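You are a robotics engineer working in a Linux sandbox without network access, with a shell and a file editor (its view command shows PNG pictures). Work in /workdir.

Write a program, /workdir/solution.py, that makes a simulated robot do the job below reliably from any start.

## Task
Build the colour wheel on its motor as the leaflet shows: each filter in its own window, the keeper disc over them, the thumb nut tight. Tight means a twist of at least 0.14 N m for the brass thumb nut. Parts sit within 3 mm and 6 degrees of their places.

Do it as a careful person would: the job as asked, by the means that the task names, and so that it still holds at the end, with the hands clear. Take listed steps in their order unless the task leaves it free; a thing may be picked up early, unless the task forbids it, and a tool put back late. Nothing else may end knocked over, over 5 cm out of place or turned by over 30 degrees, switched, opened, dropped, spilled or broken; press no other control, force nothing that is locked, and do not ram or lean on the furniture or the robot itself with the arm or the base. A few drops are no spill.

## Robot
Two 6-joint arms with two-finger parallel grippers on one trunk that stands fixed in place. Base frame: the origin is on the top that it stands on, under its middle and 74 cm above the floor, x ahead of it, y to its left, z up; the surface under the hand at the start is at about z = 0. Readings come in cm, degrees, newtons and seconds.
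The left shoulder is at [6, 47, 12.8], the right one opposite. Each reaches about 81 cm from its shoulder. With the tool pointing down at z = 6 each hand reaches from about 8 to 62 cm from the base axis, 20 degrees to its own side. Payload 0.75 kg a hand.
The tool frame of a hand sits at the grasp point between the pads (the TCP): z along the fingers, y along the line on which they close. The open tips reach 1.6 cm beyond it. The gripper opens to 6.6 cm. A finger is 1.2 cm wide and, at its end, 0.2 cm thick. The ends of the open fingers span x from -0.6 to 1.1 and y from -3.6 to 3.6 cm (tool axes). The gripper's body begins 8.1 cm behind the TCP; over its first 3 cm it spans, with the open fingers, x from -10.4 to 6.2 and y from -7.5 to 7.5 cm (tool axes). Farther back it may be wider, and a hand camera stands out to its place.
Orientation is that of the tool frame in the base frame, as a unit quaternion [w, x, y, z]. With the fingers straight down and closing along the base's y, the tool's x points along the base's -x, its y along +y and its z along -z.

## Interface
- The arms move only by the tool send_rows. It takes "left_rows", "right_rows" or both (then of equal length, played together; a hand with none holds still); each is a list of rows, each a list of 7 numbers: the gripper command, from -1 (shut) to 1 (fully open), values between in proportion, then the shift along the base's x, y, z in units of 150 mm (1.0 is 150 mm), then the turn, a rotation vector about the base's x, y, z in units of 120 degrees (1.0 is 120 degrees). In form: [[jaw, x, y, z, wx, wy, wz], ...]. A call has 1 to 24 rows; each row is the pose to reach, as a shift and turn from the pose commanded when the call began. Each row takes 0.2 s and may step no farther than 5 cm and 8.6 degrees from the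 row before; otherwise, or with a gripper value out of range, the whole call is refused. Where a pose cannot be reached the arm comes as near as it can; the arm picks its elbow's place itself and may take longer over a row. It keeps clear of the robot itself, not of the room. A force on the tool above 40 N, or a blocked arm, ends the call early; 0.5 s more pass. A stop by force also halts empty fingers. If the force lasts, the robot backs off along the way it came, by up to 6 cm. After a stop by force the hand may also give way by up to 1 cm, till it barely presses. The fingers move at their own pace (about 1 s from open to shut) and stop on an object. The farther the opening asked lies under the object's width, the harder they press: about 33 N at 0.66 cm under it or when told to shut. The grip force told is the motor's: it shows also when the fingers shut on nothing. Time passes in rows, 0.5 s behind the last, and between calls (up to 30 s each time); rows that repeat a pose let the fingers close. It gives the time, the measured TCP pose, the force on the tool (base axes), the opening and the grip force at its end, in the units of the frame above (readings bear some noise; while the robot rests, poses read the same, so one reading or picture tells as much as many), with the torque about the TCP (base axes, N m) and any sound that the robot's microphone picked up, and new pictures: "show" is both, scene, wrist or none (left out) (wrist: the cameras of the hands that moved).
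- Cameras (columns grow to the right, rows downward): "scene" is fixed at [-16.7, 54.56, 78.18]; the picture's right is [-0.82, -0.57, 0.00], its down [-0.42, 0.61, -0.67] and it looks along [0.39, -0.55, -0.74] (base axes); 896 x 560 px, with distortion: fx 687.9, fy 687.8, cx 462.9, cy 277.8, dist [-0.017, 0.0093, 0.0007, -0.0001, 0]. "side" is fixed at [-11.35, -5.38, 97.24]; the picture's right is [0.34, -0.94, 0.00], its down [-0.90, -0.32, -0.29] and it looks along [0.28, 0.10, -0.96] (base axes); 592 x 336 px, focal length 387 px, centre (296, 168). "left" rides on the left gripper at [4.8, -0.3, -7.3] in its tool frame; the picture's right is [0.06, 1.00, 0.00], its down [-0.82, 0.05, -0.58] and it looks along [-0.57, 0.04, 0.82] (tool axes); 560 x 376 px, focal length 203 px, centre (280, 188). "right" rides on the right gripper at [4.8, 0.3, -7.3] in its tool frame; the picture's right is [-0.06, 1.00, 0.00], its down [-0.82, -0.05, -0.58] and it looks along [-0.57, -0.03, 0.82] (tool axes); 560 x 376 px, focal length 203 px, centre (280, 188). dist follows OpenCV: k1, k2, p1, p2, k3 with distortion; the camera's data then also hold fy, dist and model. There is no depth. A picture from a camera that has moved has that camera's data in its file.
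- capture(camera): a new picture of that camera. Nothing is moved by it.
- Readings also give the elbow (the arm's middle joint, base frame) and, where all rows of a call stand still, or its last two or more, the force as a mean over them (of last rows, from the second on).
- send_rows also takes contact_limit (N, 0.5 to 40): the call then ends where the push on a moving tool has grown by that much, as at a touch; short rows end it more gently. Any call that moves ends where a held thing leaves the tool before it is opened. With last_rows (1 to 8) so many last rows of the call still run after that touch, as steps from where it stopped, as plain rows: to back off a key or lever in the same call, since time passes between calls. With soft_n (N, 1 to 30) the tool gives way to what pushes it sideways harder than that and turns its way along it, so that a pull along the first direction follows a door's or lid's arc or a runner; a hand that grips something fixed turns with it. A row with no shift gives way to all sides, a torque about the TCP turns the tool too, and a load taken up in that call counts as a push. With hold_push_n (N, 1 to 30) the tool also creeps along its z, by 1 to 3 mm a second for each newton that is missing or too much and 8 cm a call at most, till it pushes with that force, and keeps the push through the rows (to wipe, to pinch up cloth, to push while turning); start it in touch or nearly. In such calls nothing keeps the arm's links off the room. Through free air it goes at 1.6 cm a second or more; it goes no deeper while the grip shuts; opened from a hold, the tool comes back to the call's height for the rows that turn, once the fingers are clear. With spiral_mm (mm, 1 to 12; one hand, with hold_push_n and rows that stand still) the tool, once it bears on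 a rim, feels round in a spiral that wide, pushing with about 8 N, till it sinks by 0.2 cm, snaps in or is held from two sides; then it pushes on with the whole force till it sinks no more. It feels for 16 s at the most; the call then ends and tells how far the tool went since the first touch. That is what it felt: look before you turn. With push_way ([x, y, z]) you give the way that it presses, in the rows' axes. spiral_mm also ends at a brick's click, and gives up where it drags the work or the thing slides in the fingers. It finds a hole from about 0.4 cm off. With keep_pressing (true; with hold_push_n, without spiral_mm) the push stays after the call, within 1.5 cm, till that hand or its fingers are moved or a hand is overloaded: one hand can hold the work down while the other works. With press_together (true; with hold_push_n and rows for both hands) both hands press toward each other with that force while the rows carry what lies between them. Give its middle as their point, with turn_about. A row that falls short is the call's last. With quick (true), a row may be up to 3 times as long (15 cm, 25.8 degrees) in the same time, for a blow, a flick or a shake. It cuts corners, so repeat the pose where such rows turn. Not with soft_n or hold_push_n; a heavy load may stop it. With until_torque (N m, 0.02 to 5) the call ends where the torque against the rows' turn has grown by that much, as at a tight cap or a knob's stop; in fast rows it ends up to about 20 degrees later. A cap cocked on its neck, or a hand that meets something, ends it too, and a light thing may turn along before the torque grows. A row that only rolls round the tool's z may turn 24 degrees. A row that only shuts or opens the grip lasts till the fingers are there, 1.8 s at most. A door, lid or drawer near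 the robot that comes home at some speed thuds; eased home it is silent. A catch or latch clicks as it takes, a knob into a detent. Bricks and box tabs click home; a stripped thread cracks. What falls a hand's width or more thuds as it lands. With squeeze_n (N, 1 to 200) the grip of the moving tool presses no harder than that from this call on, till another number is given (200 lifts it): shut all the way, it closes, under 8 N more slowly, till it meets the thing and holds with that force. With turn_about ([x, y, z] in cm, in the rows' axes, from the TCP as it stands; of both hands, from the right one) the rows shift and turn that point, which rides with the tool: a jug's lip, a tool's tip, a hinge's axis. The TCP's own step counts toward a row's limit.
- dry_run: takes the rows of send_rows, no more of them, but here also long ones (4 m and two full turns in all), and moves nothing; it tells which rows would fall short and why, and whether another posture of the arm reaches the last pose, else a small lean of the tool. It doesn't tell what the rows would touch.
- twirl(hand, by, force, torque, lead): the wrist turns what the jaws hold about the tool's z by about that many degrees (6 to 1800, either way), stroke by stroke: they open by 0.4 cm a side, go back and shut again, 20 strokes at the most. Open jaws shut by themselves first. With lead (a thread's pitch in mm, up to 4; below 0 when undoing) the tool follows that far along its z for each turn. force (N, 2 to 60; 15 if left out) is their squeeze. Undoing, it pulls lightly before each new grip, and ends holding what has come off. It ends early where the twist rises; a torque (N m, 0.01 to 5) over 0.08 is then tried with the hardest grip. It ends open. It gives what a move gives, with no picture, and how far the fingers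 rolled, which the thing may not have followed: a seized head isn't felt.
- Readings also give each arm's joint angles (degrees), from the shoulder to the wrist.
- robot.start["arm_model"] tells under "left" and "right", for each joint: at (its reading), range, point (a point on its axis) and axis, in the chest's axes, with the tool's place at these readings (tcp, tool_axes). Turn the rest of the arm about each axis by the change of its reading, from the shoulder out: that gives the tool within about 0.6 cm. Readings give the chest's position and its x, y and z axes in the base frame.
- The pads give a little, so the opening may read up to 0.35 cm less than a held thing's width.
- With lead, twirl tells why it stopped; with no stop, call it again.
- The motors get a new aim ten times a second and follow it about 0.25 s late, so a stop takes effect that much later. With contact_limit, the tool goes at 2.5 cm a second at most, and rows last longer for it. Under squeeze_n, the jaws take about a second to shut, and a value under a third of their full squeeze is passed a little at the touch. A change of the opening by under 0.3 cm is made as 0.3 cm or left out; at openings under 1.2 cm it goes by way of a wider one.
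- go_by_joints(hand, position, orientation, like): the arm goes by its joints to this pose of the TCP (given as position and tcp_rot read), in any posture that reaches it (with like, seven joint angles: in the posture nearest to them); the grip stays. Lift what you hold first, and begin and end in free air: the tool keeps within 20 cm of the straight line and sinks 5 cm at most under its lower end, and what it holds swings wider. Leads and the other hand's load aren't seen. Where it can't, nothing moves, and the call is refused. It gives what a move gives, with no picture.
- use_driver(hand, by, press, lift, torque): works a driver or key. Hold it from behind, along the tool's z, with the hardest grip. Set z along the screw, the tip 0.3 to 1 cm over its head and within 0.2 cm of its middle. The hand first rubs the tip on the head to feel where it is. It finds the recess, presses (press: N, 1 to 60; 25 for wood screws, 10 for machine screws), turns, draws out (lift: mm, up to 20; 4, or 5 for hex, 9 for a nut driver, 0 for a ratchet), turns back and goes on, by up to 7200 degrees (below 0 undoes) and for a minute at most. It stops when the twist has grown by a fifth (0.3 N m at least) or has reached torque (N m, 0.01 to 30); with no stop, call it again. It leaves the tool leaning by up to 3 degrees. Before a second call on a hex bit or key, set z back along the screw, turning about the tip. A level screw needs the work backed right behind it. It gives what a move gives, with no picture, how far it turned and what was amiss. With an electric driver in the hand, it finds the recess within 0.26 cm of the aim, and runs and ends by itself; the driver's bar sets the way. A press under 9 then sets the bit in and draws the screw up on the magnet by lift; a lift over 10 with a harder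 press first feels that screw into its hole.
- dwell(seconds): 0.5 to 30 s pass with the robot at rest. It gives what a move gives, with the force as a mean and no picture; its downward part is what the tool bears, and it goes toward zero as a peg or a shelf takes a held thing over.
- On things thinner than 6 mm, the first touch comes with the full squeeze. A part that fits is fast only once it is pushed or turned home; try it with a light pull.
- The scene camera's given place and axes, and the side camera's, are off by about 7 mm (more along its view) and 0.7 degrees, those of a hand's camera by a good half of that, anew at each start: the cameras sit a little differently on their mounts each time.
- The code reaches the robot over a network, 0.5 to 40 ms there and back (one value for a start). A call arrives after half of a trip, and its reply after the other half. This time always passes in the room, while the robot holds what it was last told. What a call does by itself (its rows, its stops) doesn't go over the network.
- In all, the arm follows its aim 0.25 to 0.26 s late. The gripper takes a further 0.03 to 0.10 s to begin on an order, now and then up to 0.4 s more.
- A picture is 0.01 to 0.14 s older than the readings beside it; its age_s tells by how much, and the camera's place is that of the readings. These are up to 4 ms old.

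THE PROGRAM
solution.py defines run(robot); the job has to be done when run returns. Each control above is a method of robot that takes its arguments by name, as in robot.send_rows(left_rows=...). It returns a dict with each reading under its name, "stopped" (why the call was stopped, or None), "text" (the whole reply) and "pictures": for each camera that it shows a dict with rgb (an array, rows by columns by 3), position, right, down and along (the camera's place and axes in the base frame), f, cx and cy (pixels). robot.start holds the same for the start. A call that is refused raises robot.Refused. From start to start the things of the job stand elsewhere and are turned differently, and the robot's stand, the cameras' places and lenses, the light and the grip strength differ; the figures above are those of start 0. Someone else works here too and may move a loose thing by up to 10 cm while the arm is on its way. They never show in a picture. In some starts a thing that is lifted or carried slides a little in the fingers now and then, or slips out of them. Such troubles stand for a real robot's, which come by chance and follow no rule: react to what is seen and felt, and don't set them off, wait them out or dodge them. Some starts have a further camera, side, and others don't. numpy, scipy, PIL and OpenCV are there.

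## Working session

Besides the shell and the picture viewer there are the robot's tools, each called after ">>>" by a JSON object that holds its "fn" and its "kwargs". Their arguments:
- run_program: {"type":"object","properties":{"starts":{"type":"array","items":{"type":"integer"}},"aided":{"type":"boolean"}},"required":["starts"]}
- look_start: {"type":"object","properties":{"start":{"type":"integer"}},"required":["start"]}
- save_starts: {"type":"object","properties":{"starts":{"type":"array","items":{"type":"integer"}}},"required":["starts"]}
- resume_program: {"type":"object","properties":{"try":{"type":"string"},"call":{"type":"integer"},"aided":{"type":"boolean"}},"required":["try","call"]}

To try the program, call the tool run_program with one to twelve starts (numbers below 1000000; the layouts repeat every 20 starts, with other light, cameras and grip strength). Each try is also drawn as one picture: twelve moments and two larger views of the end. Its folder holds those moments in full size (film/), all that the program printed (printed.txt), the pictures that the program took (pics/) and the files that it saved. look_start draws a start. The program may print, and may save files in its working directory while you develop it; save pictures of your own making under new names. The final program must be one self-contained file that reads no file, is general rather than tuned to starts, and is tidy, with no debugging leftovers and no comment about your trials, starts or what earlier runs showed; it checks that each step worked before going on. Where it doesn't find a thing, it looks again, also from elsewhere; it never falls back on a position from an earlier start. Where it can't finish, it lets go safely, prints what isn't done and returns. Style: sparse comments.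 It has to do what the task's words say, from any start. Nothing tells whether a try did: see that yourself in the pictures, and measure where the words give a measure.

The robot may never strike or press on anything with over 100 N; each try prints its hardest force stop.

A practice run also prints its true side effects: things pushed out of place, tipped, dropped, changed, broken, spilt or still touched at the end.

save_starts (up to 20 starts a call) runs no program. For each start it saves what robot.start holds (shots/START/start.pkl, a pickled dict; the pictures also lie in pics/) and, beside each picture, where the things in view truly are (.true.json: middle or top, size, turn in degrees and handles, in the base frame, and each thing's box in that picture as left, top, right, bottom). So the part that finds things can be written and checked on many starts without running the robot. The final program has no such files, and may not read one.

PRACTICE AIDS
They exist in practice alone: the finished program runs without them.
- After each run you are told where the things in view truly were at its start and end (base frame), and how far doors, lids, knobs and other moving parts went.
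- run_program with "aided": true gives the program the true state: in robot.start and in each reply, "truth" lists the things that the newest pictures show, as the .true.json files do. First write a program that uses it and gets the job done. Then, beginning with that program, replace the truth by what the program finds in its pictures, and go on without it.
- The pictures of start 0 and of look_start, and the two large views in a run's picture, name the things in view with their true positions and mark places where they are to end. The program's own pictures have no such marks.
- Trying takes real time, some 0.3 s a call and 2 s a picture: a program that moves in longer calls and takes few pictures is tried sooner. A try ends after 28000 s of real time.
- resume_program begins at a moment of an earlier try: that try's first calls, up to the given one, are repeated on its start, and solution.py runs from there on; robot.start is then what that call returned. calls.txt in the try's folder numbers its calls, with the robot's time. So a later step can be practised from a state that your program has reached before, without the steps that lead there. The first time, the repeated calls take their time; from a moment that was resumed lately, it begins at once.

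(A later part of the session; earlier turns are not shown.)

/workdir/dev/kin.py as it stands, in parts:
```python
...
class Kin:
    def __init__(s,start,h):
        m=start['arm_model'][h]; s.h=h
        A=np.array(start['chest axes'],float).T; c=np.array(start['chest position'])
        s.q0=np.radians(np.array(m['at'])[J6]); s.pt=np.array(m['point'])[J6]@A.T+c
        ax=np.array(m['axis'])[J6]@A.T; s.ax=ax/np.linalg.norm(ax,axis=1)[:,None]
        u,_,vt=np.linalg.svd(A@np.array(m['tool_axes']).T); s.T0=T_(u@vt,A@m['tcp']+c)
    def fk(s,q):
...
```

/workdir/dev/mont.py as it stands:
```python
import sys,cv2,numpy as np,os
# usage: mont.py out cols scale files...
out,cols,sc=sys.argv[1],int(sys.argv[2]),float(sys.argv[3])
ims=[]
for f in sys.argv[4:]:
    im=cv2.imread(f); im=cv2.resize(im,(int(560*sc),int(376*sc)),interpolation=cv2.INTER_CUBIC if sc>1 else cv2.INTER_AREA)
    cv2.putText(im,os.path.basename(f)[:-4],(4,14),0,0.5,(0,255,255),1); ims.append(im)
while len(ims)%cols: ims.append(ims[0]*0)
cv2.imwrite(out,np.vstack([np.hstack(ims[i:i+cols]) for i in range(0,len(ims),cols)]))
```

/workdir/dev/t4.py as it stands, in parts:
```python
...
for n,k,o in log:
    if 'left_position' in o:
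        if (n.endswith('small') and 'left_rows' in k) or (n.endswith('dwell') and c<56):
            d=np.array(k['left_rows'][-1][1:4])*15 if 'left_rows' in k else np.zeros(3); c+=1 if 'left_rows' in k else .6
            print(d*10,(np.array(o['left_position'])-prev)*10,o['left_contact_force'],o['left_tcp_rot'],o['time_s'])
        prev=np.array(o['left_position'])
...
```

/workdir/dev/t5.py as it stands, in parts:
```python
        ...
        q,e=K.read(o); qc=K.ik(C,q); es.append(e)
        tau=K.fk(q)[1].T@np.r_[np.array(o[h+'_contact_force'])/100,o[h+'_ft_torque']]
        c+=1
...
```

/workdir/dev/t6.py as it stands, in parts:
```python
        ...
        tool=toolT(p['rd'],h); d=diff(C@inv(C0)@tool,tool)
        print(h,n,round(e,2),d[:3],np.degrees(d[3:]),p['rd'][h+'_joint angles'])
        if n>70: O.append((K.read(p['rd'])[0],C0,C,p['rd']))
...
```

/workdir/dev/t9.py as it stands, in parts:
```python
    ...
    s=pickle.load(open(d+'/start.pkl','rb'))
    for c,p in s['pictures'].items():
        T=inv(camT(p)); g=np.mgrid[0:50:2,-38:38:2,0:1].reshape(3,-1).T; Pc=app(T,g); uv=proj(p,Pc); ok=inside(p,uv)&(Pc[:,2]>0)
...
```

```bash
mkdir -p /workdir/dev/src; cd /workdir/dev/src
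cat > a_geo.py <<'E'
"""Builds the colour wheel: wheel on the motor, eight filters, keeper disc, thumb nut.

Lengths are in cm. Each arm is first calibrated against the motor plate with its hand
camera. Every part is then measured before the grasp, in the hand, and in its place.
"""
from collections import namedtuple

import cv2
import numpy as np
from scipy.optimize import least_squares, linear_sum_assignment
from scipy.spatial.transform import Rotation

inv, norm = np.linalg.inv, np.linalg.norm
DOWN = np.diag([-1., 1., -1.])


class Trouble(Exception):
    """A step did not work."""


# ---------------------------------------------------------------- geometry

def turn(vector):
    return cv2.Rodrigues(np.asarray(vector, float))[0]


def yawed(degrees):
    return turn([0, 0, np.radians(degrees)])


def frame(position=(0, 0, 0), rotation=np.eye(3)):
    pose = np.eye(4)
    pose[:3, :3], pose[:3, 3] = rotation, position
    return pose


def flat(x, y, yaw=0., z=0.):
    return frame((x, y, z), yawed(yaw))


def nudge(x):
    return frame(x[:3], turn(x[3:]))


def raised(pose, height):
    return frame((0, 0, height)) @ pose


def apply(pose, points):
    return np.asarray(points, float) @ pose[:3, :3].T + pose[:3, 3]


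def gap(a, b):
    """Shift and rotation vector that lead from pose b to pose a."""
    return np.r_[a[:3, 3] - b[:3, 3], Rotation.from_matrix(a[:3, :3] @ b[:3, :3].T).as_rotvec()]


def wrap(degrees):
    return (degrees + 180) % 360 - 180


def heading(pose):
    return np.degrees(np.arctan2(-pose[..., 0, 1], pose[..., 1, 1]))


def tilt(pose):
    return np.degrees(np.arccos(np.clip(pose[2, 2], -1, 1)))


def upright(pose, z=0.):
    return flat(pose[0, 3], pose[1, 3], heading(pose), z)


def tool_axes(yaw, lean):
    """Fingers down; a positive lean swings them away from the camera's side."""
    return yawed(yaw) @ DOWN @ turn([0, -np.radians(lean), 0])


def ring(radius, z, count, centre=(0, 0), span=180):
    """Edge samples are rows of a point and its tangent."""
    a = np.radians(span * ((2 * np.arange(count) + 1) / count - 1))
    c, s = np.cos(a), np.sin(a)
    return np.c_[centre[0] + radius * c, centre[1] + radius * s, z + 0 * a, -s, c, 0 * a]


def line(a, b, count):
    a, b = np.asarray(a, float), np.asarray(b, float)
    t = (np.arange(count)[:, None] + .5) / count
    return np.c_[a + (b - a) * t, np.tile((b - a) / norm(b - a), (count, 1))]


def outline(corners, count):
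    return np.vstack([line(a, b, count) for a, b in zip(corners, np.roll(corners, -1, 0))])


# ---------------------------------------------------------------- the things

# solids: coaxial cylinders (radius, bottom, top); grip: radius and top of what the pads take
Shape = namedtuple('Shape', 'edges solids grip')

# Counter-clockwise from the wheel's mark, and in the order of the leaflet's steps.
WINDOWS = ('red', 'green', 'blue', 'yellow', 'purple', 'orange', 'teal', 'pink')
FILTER_STEPS = ('yellow', 'blue', 'green', 'red', 'pink', 'teal', 'orange', 'purple')
HUES = dict(red=1, orange=25, nut=42, yellow=52, green=130, teal=179, blue=228, purple=272, pink=330)

COLLAR_TOP, FLAT_TOP, SHAFT_TOP, THREAD_LEAD_MM = 4.6, 5.8, 9.4, 1.25
DISC_TOP, HUB_TOP, PLUG, KEEPER_TOP, NUT_TOP = .78, 2.0, .6, 1.4, 1.5
POST_MARK = (-8.35, 0, 4.91)


def window_centre(colour):
    return yawed(40 * (WINDOWS.index(colour) + 1))[:2, :2] @ (-5.6, 0)


PLATE = Shape(
    np.vstack([outline([(-9, -8.5, .8), (9, -8.5, .8), (9, 8.5, .8), (-9, 8.5, .8)], 28)]
              + [ring(.365, .97, 10, (x, y)) for x in (-7.5, 7.5) for y in (-7, 7)]),
    [(3., .9, COLLAR_TOP), (.7, COLLAR_TOP, SHAFT_TOP)], None)
WHEEL = Shape(
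    np.vstack([ring(7.55, DISC_TOP, 72), ring(.9, DISC_TOP, 14, (-5.6, 0)), ring(1.67, HUB_TOP, 28),
               ring(.67, HUB_TOP, 12, span=125), line((-.44, -.4, HUB_TOP), (-.44, .4, HUB_TOP), 4)]
              + [ring(1.33, DISC_TOP, 16, window_centre(c)) for c in WINDOWS]),
    [(7.55, 0, DISC_TOP), (1.67, DISC_TOP, HUB_TOP)], (1.67, HUB_TOP))
FILTER = Shape(
    np.vstack([ring(1.6, 1.8, 48), ring(1.15, 1.8, 32), ring(1.6, PLUG, 32)]),
    [(1.6, PLUG, 1.8), (1.2, 0, PLUG)], (1.6, 1.8))
KEEPER = Shape(
    np.vstack([ring(4.45, .16, 60), ring(1.39, KEEPER_TOP, 32), ring(.41, KEEPER_TOP, 16)]),
    [(4.45, 0, .16), (1.39, .16, KEEPER_TOP)], (1.39, KEEPER_TOP))
NUT = Shape(
    np.vstack([ring(1.27, NUT_TOP, 40), ring(.39, NUT_TOP, 24)]),
    [(1.3, 0, NUT_TOP)], (1.28, NUT_TOP))
SHAPES = dict(wheel=WHEEL, keeper=KEEPER, nut=NUT, **{c: FILTER for c in WINDOWS})


def solids_of(shape, pose, margin=0.):
    return [(pose, r + margin, low - margin, top + margin) for r, low, top in shape.solids]


def finger_corners(width, heights):
    """Camera-side outer and far-side inner edge of the +y finger at heights over its tip."""
    h = np.asarray(heights, float)[:, None]
    return ((.83, width / 2 + .184, 1.6) + h * (.201, .437, -1),
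            (-.126, width / 2, 1.6) + h * (-.365, .101, -1))


def finger_edges(width):
    outer, inner = finger_corners(width, (.15, 3, 5))
    edges = np.vstack([line(outer[0], outer[1], 14), line(inner[0], inner[2], 16),
                       line((.69, width / 2, 1.6), (.02, width / 2, 1.6), 5)])
    return np.vstack([edges, edges * (1, -1, 1, 1, -1, 1)])
E
cat > b_view.py <<'E'


# ---------------------------------------------------------------- pictures

Fit = namedtuple('Fit', 'pose share count hits')


def camera_pose(picture):
    axes = np.array([picture['right'], picture['down'], picture['along']]).T
    return frame(picture['position'], Rotation.from_matrix(axes).as_matrix())


class View:
    """A picture together with the pose of its camera."""

    def __init__(self, picture, pose):
        self.rgb, self.pose = picture['rgb'], pose
        self.focal = np.array([picture['f'], picture.get('fy', picture['f'])])
        self.centre = np.array([picture['cx'], picture['cy']]) - .5
        self.dist = picture.get('dist')
        self.soft = cv2.GaussianBlur(16 * np.sqrt(self.rgb.astype(np.float32) + 4), (0, 0), .7)
        self.free = np.zeros(self.rgb.shape[:2], np.uint8)
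        self.free[3:-3, 3:-3] = 1

    def project(self, points):
        local = (points - self.pose[:3, 3]) @ self.pose[:3, :3]
        u = np.clip(local[..., :2] / np.maximum(local[..., 2:], 1e-3), -8, 8)
        if self.dist is not None:
            k1, k2, p1, p2, k3 = self.dist[:5]
            x, y = u[..., :1], u[..., 1:]
            r2 = np.minimum(x * x + y * y, 1.)
            u = u * (1 + r2 * (k1 + r2 * (k2 + r2 * k3)) + 2 * (p1 * y + p2 * x)) + r2 * (p2, p1)
        return u * self.focal + self.centre

    def cover(self, pixels, grow=0):
        hull = cv2.convexHull(np.round(pixels).astype(np.int32))
        cv2.fillConvexPoly(self.free, hull, 0)
        if grow:
            cv2.polylines(self.free, [hull], True, 0, 2 * grow)

    def cover_fingers(self, tool, width):
        rows, columns = self.free.shape
        outer, inner = finger_corners(width, (0, 3.2, 7))
        for side in (1, -1):
            corners = np.vstack([outer[:2], inner, (.83, width / 2, 1.6)]) * (1, side, 1)
            pixels = self.project(apply(tool, corners))
            border = columns * (side + 1) / 2
            self.cover(pixels, 3)
            self.cover(np.vstack([pixels[1:5], (border, pixels[1, 1] - 12), (border, rows)]), 3)

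    def sample(self, image, pixels):
        pixels = pixels.astype(np.float32)
        return cv2.remap(image, pixels[..., 0], pixels[..., 1], cv2.INTER_LINEAR)

    def sees(self, points, solids=()):
        clear = self.sample(self.free, self.project(points)[None])[0] > 0
        for pose, radius, low, top in solids:
            start = apply(inv(pose), points)
            ray = apply(inv(pose), self.pose[:3, 3]) - start
            ends = np.sort((np.array([low + .02, top - .02]) - start[:, 2:]) / (ray[:, 2:] + 1e-9))
            first, last = np.clip(ends, 0, 1).T
            nearest = -(start[:, :2] * ray[:, :2]).sum(1) / ((ray[:, :2] ** 2).sum(1) + 1e-9)
            miss = norm(start[:, :2] + np.clip(nearest, first, last)[:, None] * ray[:, :2], axis=1)
            clear &= (last <= first) | (miss > radius - .01)
        return clear

    def seek(self, pixels, normals, reach):
        """Offset and strength of the best edge along each normal."""
        steps = np.arange(-reach - 1, reach + 1.01, .5)
        spots = pixels[:, None] + normals[:, None] * steps[:, None]
        along = normals[:, None, ::-1] * (1, -1)
        profile = sum(self.sample(self.soft, spots + k * along) for k in (-1, 0, 1)) / 3
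        slope = np.sqrt(((profile[:, 2:] - profile[:, :-2]) ** 2).mean(2))
        before, at, after, steps = slope[:, :-2], slope[:, 1:-1], slope[:, 2:], steps[2:-2]
        peaks = at * ((at >= before) & (at >= after))
        best = np.arange(len(at)), np.argmax(peaks * np.exp(-.5 * (steps / reach) ** 2), 1)
        bend = np.minimum(before[best] - 2 * at[best] + after[best], -1e-6)
        return steps[best[1]] + .25 * np.clip((before[best] - after[best]) / bend, -2, 2), peaks[best]

    def measure(self, shape, pose, reach, blockers):
        """Visible samples of a shape, their offsets in pixels, and how these follow the pose."""
        seen = np.flatnonzero(self.sees(apply(pose, shape.edges[:, :3]),
                                        solids_of(shape, pose) + list(blockers)))
        if not len(seen):
            return seen, np.zeros(0), np.zeros(0), np.zeros((0, 6))
        points, tangents = shape.edges[seen, :3], shape.edges[seen, 3:]
        pixels = self.project(apply(pose, points))
        along = self.project(apply(pose, points + .01 * tangents)) - pixels
        normals = along[:, ::-1] * (1, -1) / (norm(along, axis=1)[:, None] + 1e-12)
        moved = [self.project(apply(pose @ nudge(1e-4 * e), points)) - pixels for e in np.eye(6)]
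        return (seen, *self.seek(pixels, normals, reach), (np.array(moved) * normals).sum(2).T / 1e-4)


def fit(sightings, pose, spread, reaches, blockers=()):
    """Refines a pose on the edges in (view, shape) pairs; spread is its prior in cm and degrees."""
    start = pose
    prior = np.r_[spread[:3], np.radians(spread[3:])] ** -2.
    for reach in reaches:
        parts = [view.measure(shape, pose, reach, blockers) for view, shape in sightings]
        seen, offsets, strength, slopes = (np.concatenate(p) for p in zip(*parts))
        drift = gap(inv(start) @ pose, np.eye(4))
        scale = max(.4, reach / 4)
        trust = np.clip((strength - 1.5) / 6, 0, 1) / (1.5 * scale) ** 2
        x = np.zeros(6)
        for widen in (4, 2, 1, 1, 1):
            weighted = slopes.T * trust / (1 + ((offsets - slopes @ x) / (scale * widen)) ** 2)
            x = np.linalg.solve(weighted @ slopes + np.diag(prior), weighted @ offsets - prior * drift)
        pose = pose @ nudge(x)
    hits = (np.abs(offsets - slopes @ x) < .7) & (strength > 2.5)
    return Fit(pose, hits.sum() / max(len(seen), 1), hits.sum(), seen[hits])


class Chart:
    """A level grid of places, on which shapes are matched against a view's edges."""

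    def __init__(self, centre, half, cell):
        self.centre, self.cell = np.array(centre[:2], float), cell
        self.counts = np.ceil(np.broadcast_to(half, 2) / cell).astype(int)

    def places(self, z, border=0):
        x, y = (np.arange(-n - border, n + border + 1) * self.cell for n in self.counts)
        x, y = np.meshgrid(x + self.centre[0], y + self.centre[1])
        return np.dstack([x, y, z + 0 * x])

    def field(self, view, z, border, blur):
        """Edge directions (angle doubled) and visibility on the plane at height z."""
        places = self.places(z, border)
        pixels = view.project(places)
        size = self.cell * view.focal[0] / norm(view.pose[:3, 3] - (*self.centre, z))
        image = view.sample(cv2.GaussianBlur(view.soft, (0, 0), max(.4 * size, .3)), pixels)
        free = cv2.erode(view.sample(view.free, pixels), np.ones((3, 3)))
        slope = cv2.Sobel(image, -1, 1, 0) + 1j * cv2.Sobel(image, -1, 0, 1)
        doubled = (slope ** 2).mean(2) / 64
        doubled *= free / (np.abs(doubled) + 3.)
        layers = np.dstack([doubled.real, doubled.imag, free]).astype(np.float32)
        return cv2.GaussianBlur(layers, (0, 0), blur)

    def match(self, view, shape, yaws=(0,), z=0., blur=.8):
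        """Sum of the edges' agreement, and the number of edges in sight, by yaw and place."""
        border = int(norm(shape.edges[:, :2], axis=1).max() / self.cell) + 2
        columns, rows = 2 * self.counts + 1
        fields = {h: self.field(view, z + h, border, blur) for h in np.unique(shape.edges[:, 2])}
        agree, seen = np.zeros((2, len(yaws), rows, columns), np.float32)
        for k, yaw in enumerate(yaws):
            spots = np.round(shape.edges[:, :3] @ yawed(yaw).T / self.cell).astype(int) + border
            angles = 2 * (np.arctan2(shape.edges[:, 4], shape.edges[:, 3]) + np.radians(yaw))
            for (i, j, _), angle, h in zip(spots, angles, shape.edges[:, 2]):
                patch = fields[h][j:j + rows, i:i + columns]
                agree[k] -= patch[..., 0] * float(np.cos(angle)) + patch[..., 1] * float(np.sin(angle))
                seen[k] += patch[..., 2]
        return agree, seen

    def peaks(self, score, yaws=(0,), count=1, apart=2., z=0.):
        """The best (score, pose) pairs that lie apart."""
        best, places, found = score.max(0), self.places(z), []
        for _ in range(count):
            j, i = np.unravel_index(best.argmax(), best.shape)
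            found.append((best[j, i], frame(places[j, i], yawed(yaws[score[:, j, i].argmax()]))))
            best = np.where(norm(places - places[j, i], axis=2) < apart, -1, best)
        return found

    def search(self, views, shape, yaws=(0,), count=1, z=0., blur=.8):
        agree, seen = sum(np.array(self.match(view, shape, yaws, z, blur)) for view in views)
        return self.peaks(agree / (seen + .3 * len(shape.edges)), yaws, count, z=z)
E
cat > c_arm.py <<'E'


# ---------------------------------------------------------------- arms

class Arm:
    """One arm, with a model that turns its readings into true poses."""

    JOINTS = [0, 1, 3, 4, 5, 6]
    FRICTION = np.radians([.17, .65, .33, .27, .17, .2])
    # joint offsets, sag per N m, base pose, camera pose
    SPREAD = np.r_[[.04] * 6, [.008] * 6, .6, .6, .3, [.008] * 3, [.08] * 3, [.005] * 3]
    REACH = 58.6

    def __init__(self, robot, name):
        self.robot, self.name = robot, name
        start, model = robot.start, robot.start['arm_model'][name]
        chest = frame(start['chest position'], np.array(start['chest axes']).T)
        self.zero = np.radians(model['at'])[self.JOINTS]
        self.points = apply(chest, np.array(model['point'])[self.JOINTS])
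        axes = np.array(model['axis'])[self.JOINTS] @ chest[:3, :3].T
        self.axes = axes / norm(axes, axis=1)[:, None]
        self.twists = np.zeros((6, 4, 4))
        for twist, axis, point in zip(self.twists, self.axes, self.points):
            twist[:3, :3], twist[:3, 3] = np.cross(np.eye(3), axis), np.cross(point, axis)
        self.home = chest @ frame(model['tcp'], Rotation.from_matrix(np.array(model['tool_axes']).T).as_matrix())
        self.shoulder = self.points[1]
        self.wrist_length = norm(self.points[4] - self.home[:3, 3])
        self.roll_sense = -np.sign(self.axes[5] @ self.home[:3, 2])
        self.errors, self.sightings, self.mount = np.zeros(24), [], np.eye(4)
        self.slack, self.jaw = np.zeros(6), 1.
        self.read(start)

    def chain(self, q):
        """Nominal tool pose, Jacobian and joint points."""
        d = (q - self.zero)[:, None, None]
        links = np.eye(4) + np.sin(d) * self.twists + (1 - np.cos(d)) * self.twists @ self.twists
        for i in range(1, 6):
            links[i] = links[i - 1] @ links[i]
        axes = np.einsum('ijk,ik->ij', links[:, :3, :3], self.axes)
        points = np.einsum('ijk,ik->ij', links[:, :3, :3], self.points) + links[:, :3, 3]
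        tool = links[5] @ self.home
        return tool, np.vstack([np.cross(axes, tool[:3, 3] - points).T, axes.T]), points

    def weight(self, q):
        """Rough torque of the arm's own weight on each joint."""
        tool, jacobian, points = self.chain(q)
        masses = np.array([0, .8, .35, .4, .12, .6])
        centres = np.vstack([(points[:5] + points[1:]) / 2, apply(tool, (-1, 0, -9))])
        levers = np.triu(masses * np.ones((6, 1)))[..., None] * (centres - points[:, None])
        return (np.cross(levers.sum(1), (0, 0, -.098)) * jacobian[3:].T).sum(1)

    def true(self, q, errors=None, weight=None):
        errors = self.errors if errors is None else errors
        weight = self.weight(q) if weight is None else weight
        tool, jacobian, _ = self.chain(q + errors[:6] + errors[6:12] * weight)
        return frame(self.shoulder) @ nudge(errors[12:18]) @ frame(-self.shoulder) @ tool, jacobian

    def solve(self, pose, q):
        for _ in range(12):
            tool, jacobian = self.true(q)
            miss = gap(pose, tool)
            if norm(miss[:3]) + 20 * norm(miss[3:]) < .003:
                break
            change = np.linalg.solve(jacobian.T @ jacobian + 1e-5 * np.eye(6), jacobian.T @ miss)
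            q = q + change / max(1, np.abs(change).max() / .3)
            q[2] = max(q[2], .12)
        return q

    def read(self, reply):
        w, x, y, z = reply[self.name + '_tcp_rot']
        self.reading = frame(reply[self.name + '_position'], Rotation.from_quat([x, y, z, w]).as_matrix())
        self.width = reply[self.name + '_width']
        self.torque = np.array(reply[self.name + '_ft_torque'])
        q = np.radians(reply[self.name + '_joint angles'])[self.JOINTS]
        tool, jacobian, _ = self.chain(q)
        trust = np.repeat([1 / .007, 1 / .0006], 3) ** 2
        self.q = q + np.linalg.solve(jacobian.T * trust @ jacobian + np.eye(6) / .0005 ** 2,
                                     jacobian.T * trust @ gap(self.reading, tool))
        self.pose = self.true(self.q)[0]

    def camera(self, seen_from, tool, errors):
        return tool @ seen_from @ self.mount @ nudge(errors[18:])

    def look(self, cover=True):
        picture = self.robot.capture(camera=self.name)['pictures'][self.name]
        self.seen_from = inv(self.reading) @ camera_pose(picture)
        view = View(picture, self.camera(self.seen_from, self.pose, self.errors))
        if cover:
            view.cover_fingers(view.pose @ inv(self.seen_from @ self.mount), self.width)
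        return view

    def learn(self, camera):
        """Fits the model to all true camera poses so far, of which this is the latest."""
        self.sightings.append((self.q, self.weight(self.q), self.seen_from, camera))
        noise = np.repeat([.04, .002], 3)

        def misses(x):
            errors = x * self.SPREAD
            terms = [x]
            for q, weight, seen_from, measured in self.sightings:
                expected = self.camera(seen_from, self.true(q, errors, weight)[0], errors)
                miss = gap(expected @ inv(seen_from), measured @ inv(seen_from)) / noise
                terms.append(miss / (1 + miss @ miss / 25) ** .25)
            return np.concatenate(terms)

        self.errors = least_squares(misses, self.errors / self.SPREAD, method='lm', xtol=1e-3).x * self.SPREAD
        self.pose = self.true(self.q)[0]

    def twist(self, poses):
        """Roll of the hand from the arm's plane, in degrees."""
        wrist = poses[..., :3, 3] - self.wrist_length * poses[..., :3, 2] - self.shoulder
        return wrap(heading(poses) - np.degrees(np.arctan2(wrist[..., 1], wrist[..., 0])))

    def stretch(self, poses):
        return norm(poses[..., :3, 3] - self.wrist_length * poses[..., :3, 2] - self.shoulder, axis=-1)

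    def send(self, aims, free=True, **options):
        """Commands joint aims, one a row; returns why the call was stopped, if it was."""
        before, origin = self.q, self.chain(self.q + self.slack)[0]
        steps = [gap(self.chain(aim)[0], origin) for aim in aims]
        rows = [[self.jaw, *map(float, s[:3] / 15), *map(float, np.degrees(s[3:]) / 120)] for s in steps]
        reply = self.robot.send_rows(**{self.name + '_rows': rows}, **options)
        self.read(reply)
        self.slack = np.zeros(6) if reply['stopped'] else aims[-1] - self.q
        if free:
            self.slack = np.clip(self.slack, -1.3 * self.FRICTION, 1.3 * self.FRICTION)
        return reply['stopped']

    def drive(self, joints, free=True, rest=1, **options):
        """Runs through joint angles, each joint led by as much as its friction holds it back."""
        aims, q, lead = [self.q + self.slack], self.q, self.slack
        for goal in joints:
            lead = lead + (np.sign(goal - q) * self.FRICTION - lead) * np.minimum(np.abs(goal - q) / .002, 1)
            step = gap(self.chain(goal + lead)[0], self.chain(aims[-1])[0])
            parts = int(max(norm(step[:3]) / 4.5, np.degrees(norm(step[3:])) / 8)) + 1
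            aims += list(np.linspace(aims[-1], goal + lead, parts + 1)[1:])
            q = goal
        aims = aims[1:] + aims[-1:] * rest
        for chunk in np.array_split(aims, len(aims) // 18 + 1):
            stopped = self.send(chunk, free, **options)
            if stopped:
                return stopped

    def follow(self, poses, **options):
        joints = [self.q]
        for pose in poses:
            joints.append(self.solve(pose, joints[-1]))
        return self.drive(joints[1:], **options)

    def straight(self, goal, pace=1.5, **options):
        step = gap(goal, self.pose)
        count = int(max(norm(step[:3]) / pace, np.degrees(norm(step[3:])) / 6)) + 1
        return self.follow([frame(self.pose[:3, 3] + t * step[:3], turn(t * step[3:]) @ self.pose[:3, :3])
                            for t in np.arange(1, count + 1) / count], **options)

    def settle(self, goal, within=.1, tries=6):
        for _ in range(tries):
            miss = gap(goal, self.pose)
            if norm(miss[:3]) < within and norm(miss[3:]) < .015:
                break
            self.drive([self.solve(goal, self.q)], rest=0)

    def grip(self, width, **options):
        self.jaw = float(np.clip(width / 3.3 - 1, -1, 1))
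        return self.send([self.q + self.slack] * 2, free=False, **options)
E
```

```text
(no output)
```

```bash
cd /workdir; cat > dev/src/d_room.py <<'E'


# ---------------------------------------------------------------- room and routes

def hand_points(width):
    """Points on the fingers, the camera and the gripper's body, in the tool frame."""
    outer, inner = finger_corners(width, (0, .4, .8, 1.4, 2.2, 3.2, 4.4, 5.6, 7, 8.4))
    back = np.c_[inner[:, 0], outer[:, 1:]]
    finger = np.vstack([outer, inner, back, (outer + back) / 2, (3 * back + outer) / 4])
    rim = outline([(-10.4, -7.5, 0), (6.2, -7.5, 0), (6.2, 7.5, 0), (-10.4, 7.5, 0)], 9)[:, :3]
    return np.vstack([finger, finger * (1, -1, 1), rim - (0, 0, 8.1), rim - (0, 0, 14),
                      [(x, y, -6) for x in (3, 6.5) for y in (-2.2, 0, 2.2)]])


def load_points(shape, held):
    return apply(held, np.vstack([ring(r, low, 8 + int(3 * r))[:, :3] for r, low, _ in shape.solids]))


class Room:
    """Where things are, and how far a hand keeps from them."""

    TRUNK = [(0, 0, 5.8, 5), (0, 0, 4.5, 12), (0, 0, 2.8, 200), (6, 47, 9, 16), (6, -47, 9, 16)]

    def __init__(self):
        self.plate, self.leaflet, self.parts = None, None, {}

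    def pillars(self, skip=None):
        """The low things as upright cylinders: x, y, radius, top."""
        found = [(*pose[:2, 3], r, pose[2, 3] + top)
                 for name, pose in self.parts.items() if name != skip for r, _, top in SHAPES[name].solids]
        if self.plate is not None:
            found += [(*self.plate[:2, 3], r, top) for r, _, top in PLATE.solids]
            found.append((*apply(self.plate, POST_MARK)[:2], 1., 5.))
        return np.reshape(found, (-1, 4))

    @staticmethod
    def distances(points, pillars):
        """Sideways and upward distance of each point from each pillar."""
        x, y, radius, top = np.transpose(pillars)
        return np.hypot(points[..., :1] - x, points[..., 1:2] - y) - radius, points[..., 2:] - top

    def low_clearance(self, points, skip=None):
        clear = np.maximum(*self.distances(points, self.pillars(skip))).min(-1, initial=9)
        slab = (np.abs(apply(inv(self.plate), points)) - (9, 8.5, .8)).max(-1)
        return np.minimum(clear, slab).min(-1)

    def tall_clearance(self, points):
        clear = np.maximum(*self.distances(points, self.TRUNK)).min(-1)
        if self.leaflet is not None:
            x, y, z = np.moveaxis(apply(inv(self.leaflet), points), -1, 0)
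            board = np.max([.89 * (.51 * z - x), np.abs(y) - 21, z - 26.5, x - 20], 0)
            clear = np.minimum(clear, board)
        return clear.min(-1)

    def strain(self, arm, poses, width, skip=None):
        """How awkward each tool pose is; infinite if it is out of reach or hits something."""
        points = carry(poses, hand_points(width))
        low, tall = self.low_clearance(points, skip), self.tall_clearance(points)
        stretch, twist = arm.stretch(poses), np.abs(arm.twist(poses))
        cost = (6 * np.maximum(.9 - low, 0) ** 2 + .3 * np.maximum(3.5 - tall, 0) ** 2
                + .3 * np.maximum(stretch - 56, 0) ** 2 + .5 * (twist / 130) ** 4)
        fine = (low > .05) & (tall > .5) & (stretch < arm.REACH) & (stretch > 20) & (twist < 158)
        return np.where(fine, cost, np.inf)

    def route(self, arm, goal, points, skip=None):
        """Tool poses to the goal: over the low things and around the tall ones."""
        start = arm.pose
        roll = arm.roll_sense * np.degrees(arm.q[5])
        twists = roll + wrap(arm.twist(start) - roll), arm.twist(goal)
        rests = [yawed(-heading(pose)) @ pose[:3, :3] for pose in (start, goal)]
        swing = Rotation.from_matrix(rests[1] @ rests[0].T).as_rotvec()
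        detours = [(0, 0, 0)] + [yawed(a) @ (r, 0, 0) for r in (5, 10, 16) for a in range(0, 360, 45)]
        best = None
        for detour in detours:
            for begin, end in ((0, 1), (0, .5), (.5, 1), (.3, .7)):
                turning = max(abs(twists[1] - twists[0]), np.degrees(norm(swing))) / (end - begin)
                count = int(max((norm(gap(goal, start)[:3]) + 2 * norm(detour)) / 3, turning / 7)) + 2
                poses = np.tile(np.eye(4), (count + 1, 1, 1))
                for pose, t in zip(poses, np.linspace(0, 1, count + 1)):
                    s = np.clip((t - begin) / (end - begin), 0, 1)
                    pose[:3, 3] = start[:3, 3] + t * (goal - start)[:3, 3] + np.sin(np.pi * t) * np.array(detour)
                    pose[:3, :3] = turn(s * swing) @ rests[0]
                    for _ in range(3):
                        more = wrap(twists[0] + s * (twists[1] - twists[0]) - arm.twist(pose))
                        pose[:3, :3] = yawed(more) @ pose[:3, :3]
                poses[:, 2, 3] += self.hurdles(poses, points, skip)
                tall = self.tall_clearance(carry(poses, points))
                flaw = (max(min(2.5, tall[0], tall[-1]) - tall.min(), 0)
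                        + max(arm.stretch(poses).max() - arm.REACH - 1, 0))
                if best is None or flaw < best[0] - .1:
                    best = flaw, poses
                if flaw < .2:
                    return [*best[1], goal]
        return [*best[1], goal]

    def hurdles(self, poses, points, skip):
        """How far each pose has to rise to pass over the low things."""
        beside, above = self.distances(carry(poses, points), self.pillars(skip))
        need = np.where(beside < 1.5, 1.5 - above, 0).max((1, 2), initial=0)
        apart = norm(poses[:, None, :2, 3] - poses[:, :2, 3], axis=2)
        return np.maximum(need - .7 * np.maximum(apart - 3, 0), 0).max(1)


def carry(poses, points):
    return np.einsum('nij,pj->npi', poses[:, :3, :3], points) + poses[:, None, :3, 3]


def grasp_pose(shape, place, yaw, lean):
    """Tool pose with the pads' ends on the upper part of the thing's grip."""
    axes = tool_axes(yaw, lean)
    pad = (0 if shape is NUT else .3, 0, 1.15)
    height = shape.grip[1] - .45 + .5 * abs(np.sin(np.radians(lean)))
    return frame(apply(place, (0, 0, height)) - axes @ pad, axes)


def viewpoint(target, distance, yaw, lean):
    """Tool pose whose camera has the target in the clear upper half of its picture."""
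    axes = tool_axes(yaw, lean)
    return frame(np.asarray(target) - axes @ (4.8 - .17 * distance, 0, distance - 7.3), axes)
E
cat > dev/src/e_job.py <<'E'


# ---------------------------------------------------------------- the job

OPEN = 6.6


class Job:
    def __init__(self, robot):
        self.robot, self.room = robot, Room()
        self.arms = [Arm(robot, 'left'), Arm(robot, 'right')]
        self.active = None

    def note(self, what, **things):
        pass

    def travel(self, arm, goal, load=None, skip=None):
        for other in self.arms:
            if other is not arm and norm(other.pose[:2, 3] - other.shoulder[:2]) > 24:
                self.park(other)
        self.move(arm, goal, load, skip)

    def move(self, arm, goal, load=None, skip=None):
        points = hand_points(arm.width)
        if load is not None:
            points = np.vstack([points, load])
        stopped = arm.follow(self.room.route(arm, goal, points, skip))
        if stopped:
            raise Trouble(f'the {arm.name} arm was stopped: {stopped}')

    def park(self, arm):
        side = np.sign(arm.shoulder[1])
        self.move(arm, frame((*arm.shoulder[:2] + (19, -6 * side), 20), tool_axes(-15 * side, 0)))

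    def calibrate_fingers(self, arm):
        sightings = []
        for width in (3., OPEN):
            arm.grip(width)
            view = arm.look(cover=False)
            view.pose = frame(rotation=arm.seen_from[:3, :3])
            sightings.append((view, Shape(finger_edges(arm.width) - (*arm.seen_from[:3, 3], 0, 0, 0), [], None)))
        found = fit(sightings, np.eye(4), (.4, .4, .4, .4, .4, .4), (22, 16, 12, 8, 5, 3, 2, 2))
        self.note('fingers', sightings=sightings, found=found)
        if found.share > .6:
            arm.mount = inv(view.pose) @ inv(found.pose) @ view.pose

    def sight_plate(self, arm, doubt):
        view = arm.look()
        plate = self.room.plate
        yaws = heading(plate) + np.arange(-doubt, doubt + 1) * 2
        for _, guess in Chart(plate[:2, 3], doubt, .3).search([view], PLATE, yaws, 3, blur=1.5):
            found = fit([(view, PLATE)], guess, (2, 2, 2, 4, 4, 4), (12, 9, 6, 4, 3, 2, 2))
            self.note('plate', sightings=[(view, PLATE)], found=found)
            if found.share > .65 and found.count > 60:
                arm.learn(plate @ inv(found.pose) @ view.pose)
                return True
        return False

    def calibrate(self, arm):
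        self.calibrate_fingers(arm)
        centre = self.room.plate[:3, 3]
        outward = np.degrees(np.arctan2(*(centre - arm.shoulder)[1::-1]))
        for distance, twist, lean in ((30, 0, 20), (26, -75, 0), (22, -140, -10), (24, 0, 0), (26, 75, 0),
                                      (22, 140, -10), (24, 40, 20), (24, -40, 20), (21, 0, 8)):
            poses = np.array([viewpoint(centre, distance, outward + twist, lean) for _ in range(12)])
            poses[:, :2, 3] -= np.arange(12)[:, None] * yawed(outward)[:2, 0]
            strain = self.room.strain(arm, poses, OPEN) + .3 * np.arange(12)
            if np.isfinite(strain.min()):
                self.travel(arm, poses[strain.argmin()])
                self.sight_plate(arm, 3 if arm.sightings else 7)
        if len(arm.sightings) < 3:
            raise Trouble(f'the {arm.name} camera cannot make out the motor plate')


def run(robot):
    Job(robot).build()
E
cat > dev/build.py <<'E'
import glob
open('/workdir/dev/core.py','w').write(''.join(open(f).read() for f in sorted(glob.glob('/workdir/dev/src/*.py'))))
E
cat > dev/dbg.py <<'E'
import sys,time,pickle,cv2,numpy as np
import core
from core import *
np.set_printoptions(precision=2,suppress=True,linewidth=170)
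class Rec:
    def __init__(s,r): s._r=r; s.start=r.start; s.Refused=r.Refused; s.log=[('start',{},r.start)]; s.truth={t['name']:t for t in r.start.get('truth',[])}
    def __getattr__(s,n):
        f=getattr(s._r,n)
        def g(**k):
            o=f(**k); s.log.append((n,k,o))
            for t in o.get('truth',[]): s.truth[t['name']]=t
            if o.get('stopped'): print('   STOP',len(s.log)-1,n,o['stopped'])
            return o
        return g
    def save(s): pickle.dump(s.log,open('log.pkl','wb'))
NAMES={'wheel':'filter wheel','keeper':'keeper disc','nut':'brass thumb nut',**{c:c+' filter' for c in WINDOWS}}
def tpose(t): return flat(t['centre'][0],t['centre'][1],t['yaw']+90,t['foot_top_z'][0])
def draw(view,shape,found,sc=2,blockers=()):
    im=view.rgb[:,:,::-1].astype(np.float32); im=255*(im/255)**.7
    im[view.free==0]=im[view.free==0]*.8+(50,0,0)
    im=cv2.resize(im.clip(0,255).astype(np.uint8),None,fx=sc,fy=sc,interpolation=cv2.INTER_CUBIC)
    P=apply(found.pose,shape.edges[:,:3]); ok=view.sees(P,solids_of(shape,found.pose)+list(blockers)); uv=view.project(P)
    for i,u in enumerate(uv):
        if ok[i]: cv2.circle(im,(int(round((u[0]+.5)*sc*16-8)),int(round((u[1]+.5)*sc*16-8))),14,(0,255,0) if i in found.hits else (0,0,255),-1,cv2.LINE_AA,4)
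    return im
class Noting:
    count=0
    def note(s,what,sightings=None,found=None,blockers=(),**k):
        n=len(s.robot.log)-1
        txt=' '.join(f'{a}={np.round(b,2) if not isinstance(b,(str,type(None))) else b}' for a,b in k.items())
        if found is not None:
            txt=f'share {found.share:.2f} n {found.count} at {found.pose[:3,3]} yaw {heading(found.pose):.1f} tilt {tilt(found.pose):.1f} '+txt
            Noting.count+=1
            cv2.imwrite(f'f{n:03d}_{Noting.count}_{what.replace(" ","_")}.jpg',draw(*sightings[-1],found,blockers=blockers),[1,92])
        print(f'[{n}] {what}: {txt}')
E
python dev/build.py
cat > solution.py <<'E'
import sys
sys.path.insert(0,'/workdir/dev')
from dbg import *
class J(Noting,Job): pass
def run(robot):
    r=Rec(robot); j=J(r); T=r.truth
    try:
        j.room.plate=tpose(T['motor plate']); l=T['colour wheel leaflet']; j.room.leaflet=tpose(l)@frame((-9.65,0,0))
        for a in j.arms:
            t=time.process_time(); j.calibrate(a); e=a.errors
            print(a.name,np.degrees(e[:6]),np.degrees(e[6:12]),e[12:15],np.degrees(e[15:18]),e[18:21],np.degrees(e[21:]),time.process_time()-t)
            for q,w,sf,m in a.sightings: print('   ',gap(a.camera(sf,a.true(q)[0],e)@inv(sf),m@inv(sf))*[10,10,10,57,57,57])
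    finally: r.save()
E
```

```text
(no output)
```

>>> {"fn": "run_program", "kwargs": {"starts": [0], "aided": true}}

```text
start 0: the program ran to its end; ended at 89 s after 54 calls; force stops 0; side effects: none; picture: runs/007_start0/film.png
truly, at the start (base frame, cm): filter wheel middle [18.6, 29.0, 1.0], turned 142.0 degrees; red filter middle [39.6, -5.9, 0.9], turned -25.0 degrees; green filter middle [24.0, -9.0, 0.9], turned -131.0 degrees; blue filter middle [38.3, 8.9, 0.9], turned -57.0 degrees; yellow filter middle [28.3, -26.6, 0.9], turned -161.0 degrees; purple filter middle [10.7, -9.9, 0.9], turned 168.0 degrees; orange filter middle [37.3, 1.9, 0.9], turned -56.0 degrees; teal filter middle [28.7, -16.5, 0.9], turned 21.0 degrees; pink filter middle [15.7, -18.7, 0.9], turned 103.0 degrees; keeper disc middle [37.2, 26.3, 0.7], turned -12.0 degrees; brass thumb nut middle [36.1, -24.3, 0.8], turned 69.0 degrees; motor plate middle [21.0, 5.0, 4.7], turned -90.0 degrees; colour wheel leaflet middle [55.8, -3.8, 13.3], turned -88.0 degrees
truly, at the end (base frame, cm): filter wheel middle [18.6, 29.0, 1.0], turned 142.0 degrees; red filter middle [39.6, -5.9, 0.9], turned -25.0 degrees; green filter middle [24.0, -9.0, 0.9], turned -131.0 degrees; blue filter middle [38.3, 8.9, 0.9], turned -57.0 degrees; yellow filter middle [28.3, -26.6, 0.9], turned -161.0 degrees; purple filter middle [10.7, -9.9, 0.9], turned 168.0 degrees; orange filter middle [37.3, 1.9, 0.9], turned -56.0 degrees; teal filter middle [28.7, -16.5, 0.9], turned 21.0 degrees; pink filter middle [15.7, -18.7, 0.9], turned 103.0 degrees; keeper disc middle [37.2, 26.3, 0.7], turned -12.0 degrees; brass thumb nut middle [36.1, -24.3, 0.8], turned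 69.0 degrees; motor plate middle [21.0, 5.0, 4.7], turned -90.0 degrees; colour wheel leaflet middle [55.8, -3.8, 13.3], turned -88.0 degrees
[4] fingers: share 1.00 n 140 at [ 0.05  0.49 -0.39] yaw 0.6 tilt 0.4 
[8] plate: share 0.95 n 138 at [21.3   4.31 -0.04] yaw -0.1 tilt 1.5 
[10] plate: share 0.97 n 116 at [20.95  4.98  0.01] yaw -0.1 tilt 0.7 
[12] plate: share 0.98 n 109 at [20.96  4.93  0.03] yaw -0.1 tilt 0.2 
[15] plate: share 0.96 n 110 at [21.01  5.03  0.04] yaw 0.1 tilt 0.3 
[17] plate: share 0.99 n 98 at [20.98  5.09 -0.  ] yaw -0.0 tilt 0.3 
[19] plate: share 0.98 n 103 at [21.02  4.98  0.02] yaw -0.0 tilt 0.2 
[22] plate: share 0.97 n 117 at [21.03  4.99 -0.  ] yaw -0.1 tilt 0.2 
[25] plate: share 0.85 n 100 at [20.98  4.96  0.02] yaw -0.1 tilt 0.3 
[27] plate: share 0.93 n 101 at [21.    5.06  0.02] yaw 0.0 tilt 0.1 
left [-0.24 -0.63  0.22  0.74  1.06 -0.02] [-0.    0.04  0.    0.31  0.11  0.  ] [0.43 0.01 0.05] [-0.12  0.22  0.01] [-0.05  0.05 -0.03] [ 0.13 -0.07  0.02] 1.372404699
    [-0.76 -0.24 -0.12  0.01 -0.17  0.08]
    [ 0.51 -0.06 -0.22 -0.    0.15 -0.01]
    [ 0.07  0.09  0.06 -0.05 -0.01 -0.11]
    [-0.27 -0.34  0.04  0.08 -0.11  0.11]
    [ 0.18  0.95 -0.16 -0.19  0.1   0.  ]
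    [ 0.21 -0.15  0.03  0.07  0.07  0.  ]
    [-0.09  0.05 -0.08 -0.09 -0.05 -0.06]
    [ 0.11 -0.85  0.22  0.21  0.07 -0.05]
    [-0.01  0.54  0.19 -0.05 -0.01  0.01]
[31] fingers: share 1.00 n 140 at [0.16 0.06 0.16] yaw -0.2 tilt 0.2 
[35] plate: share 0.92 n 134 at [20.68  6.51  0.59] yaw -0.9 tilt 2.3 
[37] plate: share 1.00 n 93 at [20.88  4.84 -0.11] yaw 0.3 tilt 0.5 
[39] plate: share 0.97 n 97 at [20.99  5.01  0.01] yaw 0.1 tilt 0.2 
[42] plate: share 0.95 n 119 at [20.98  4.99  0.02] yaw 0.1 tilt 0.3 
[44] plate: share 0.97 n 113 at [21.02  4.98  0.01] yaw -0.1 tilt 0.2 
[46] plate: share 0.99 n 108 at [20.95  4.98  0.03] yaw 0.0 tilt 0.0 
[49] plate: share 0.91 n 106 at [20.92  5.03 -0.04] yaw 0.1 tilt 0.1 
[52] plate: share 0.99 n 118 at [21.03  5.03 -0.01] yaw -0.2 tilt 0.3 
[54] plate: share 0.93 n 95 at [20.98  4.99  0.  ] yaw 0.0 tilt 0.2 
right [ 0.09 -0.69  0.48  0.16  1.8  -0.67] [-0.    0.04  0.05  0.15  0.05 -0.  ] [1.07 0.06 0.17] [-0.19 -0.08  0.  ] [ 0.   -0.    0.01] [0.13 0.13 0.08] 1.160291828
    [-0.13  0.04  0.08  0.   -0.04 -0.11]
    [ 0.08  0.26 -0.12 -0.12  0.02  0.02]
    [-0.2  -0.25  0.15  0.13 -0.06  0.04]
    [ 0.31 -0.02  0.06 -0.03  0.05  0.06]
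    [ 0.56 -0.07 -0.01  0.05  0.06 -0.03]
    [-0.13 -0.27  0.17  0.03  0.03  0.05]
    [-0.34  0.41 -0.16 -0.13 -0.05  0.01]
    [-0.43  0.14 -0.27  0.08 -0.22 -0.11]
    [ 0.15 -0.21  0.02  0.07  0.15  0.03]
```

```bash
cd /workdir; ls runs/007_start0/*.jpg | head -30; python dev/mont.py dev/a.png 3 .55 $(ls runs/007_start0/f*.jpg | sed -n '1,7p;11,12p')
```

```text
runs/007_start0/f004_1_fingers.jpg
runs/007_start0/f008_2_plate.jpg
runs/007_start0/f010_3_plate.jpg
runs/007_start0/f012_4_plate.jpg
runs/007_start0/f015_5_plate.jpg
runs/007_start0/f017_6_plate.jpg
runs/007_start0/f019_7_plate.jpg
runs/007_start0/f022_8_plate.jpg
runs/007_start0/f025_9_plate.jpg
runs/007_start0/f027_10_plate.jpg
runs/007_start0/f031_11_fingers.jpg
runs/007_start0/f035_12_plate.jpg
runs/007_start0/f037_13_plate.jpg
runs/007_start0/f039_14_plate.jpg
runs/007_start0/f042_15_plate.jpg
runs/007_start0/f044_16_plate.jpg
runs/007_start0/f046_17_plate.jpg
runs/007_start0/f049_18_plate.jpg
runs/007_start0/f052_19_plate.jpg
runs/007_start0/f054_20_plate.jpg
```

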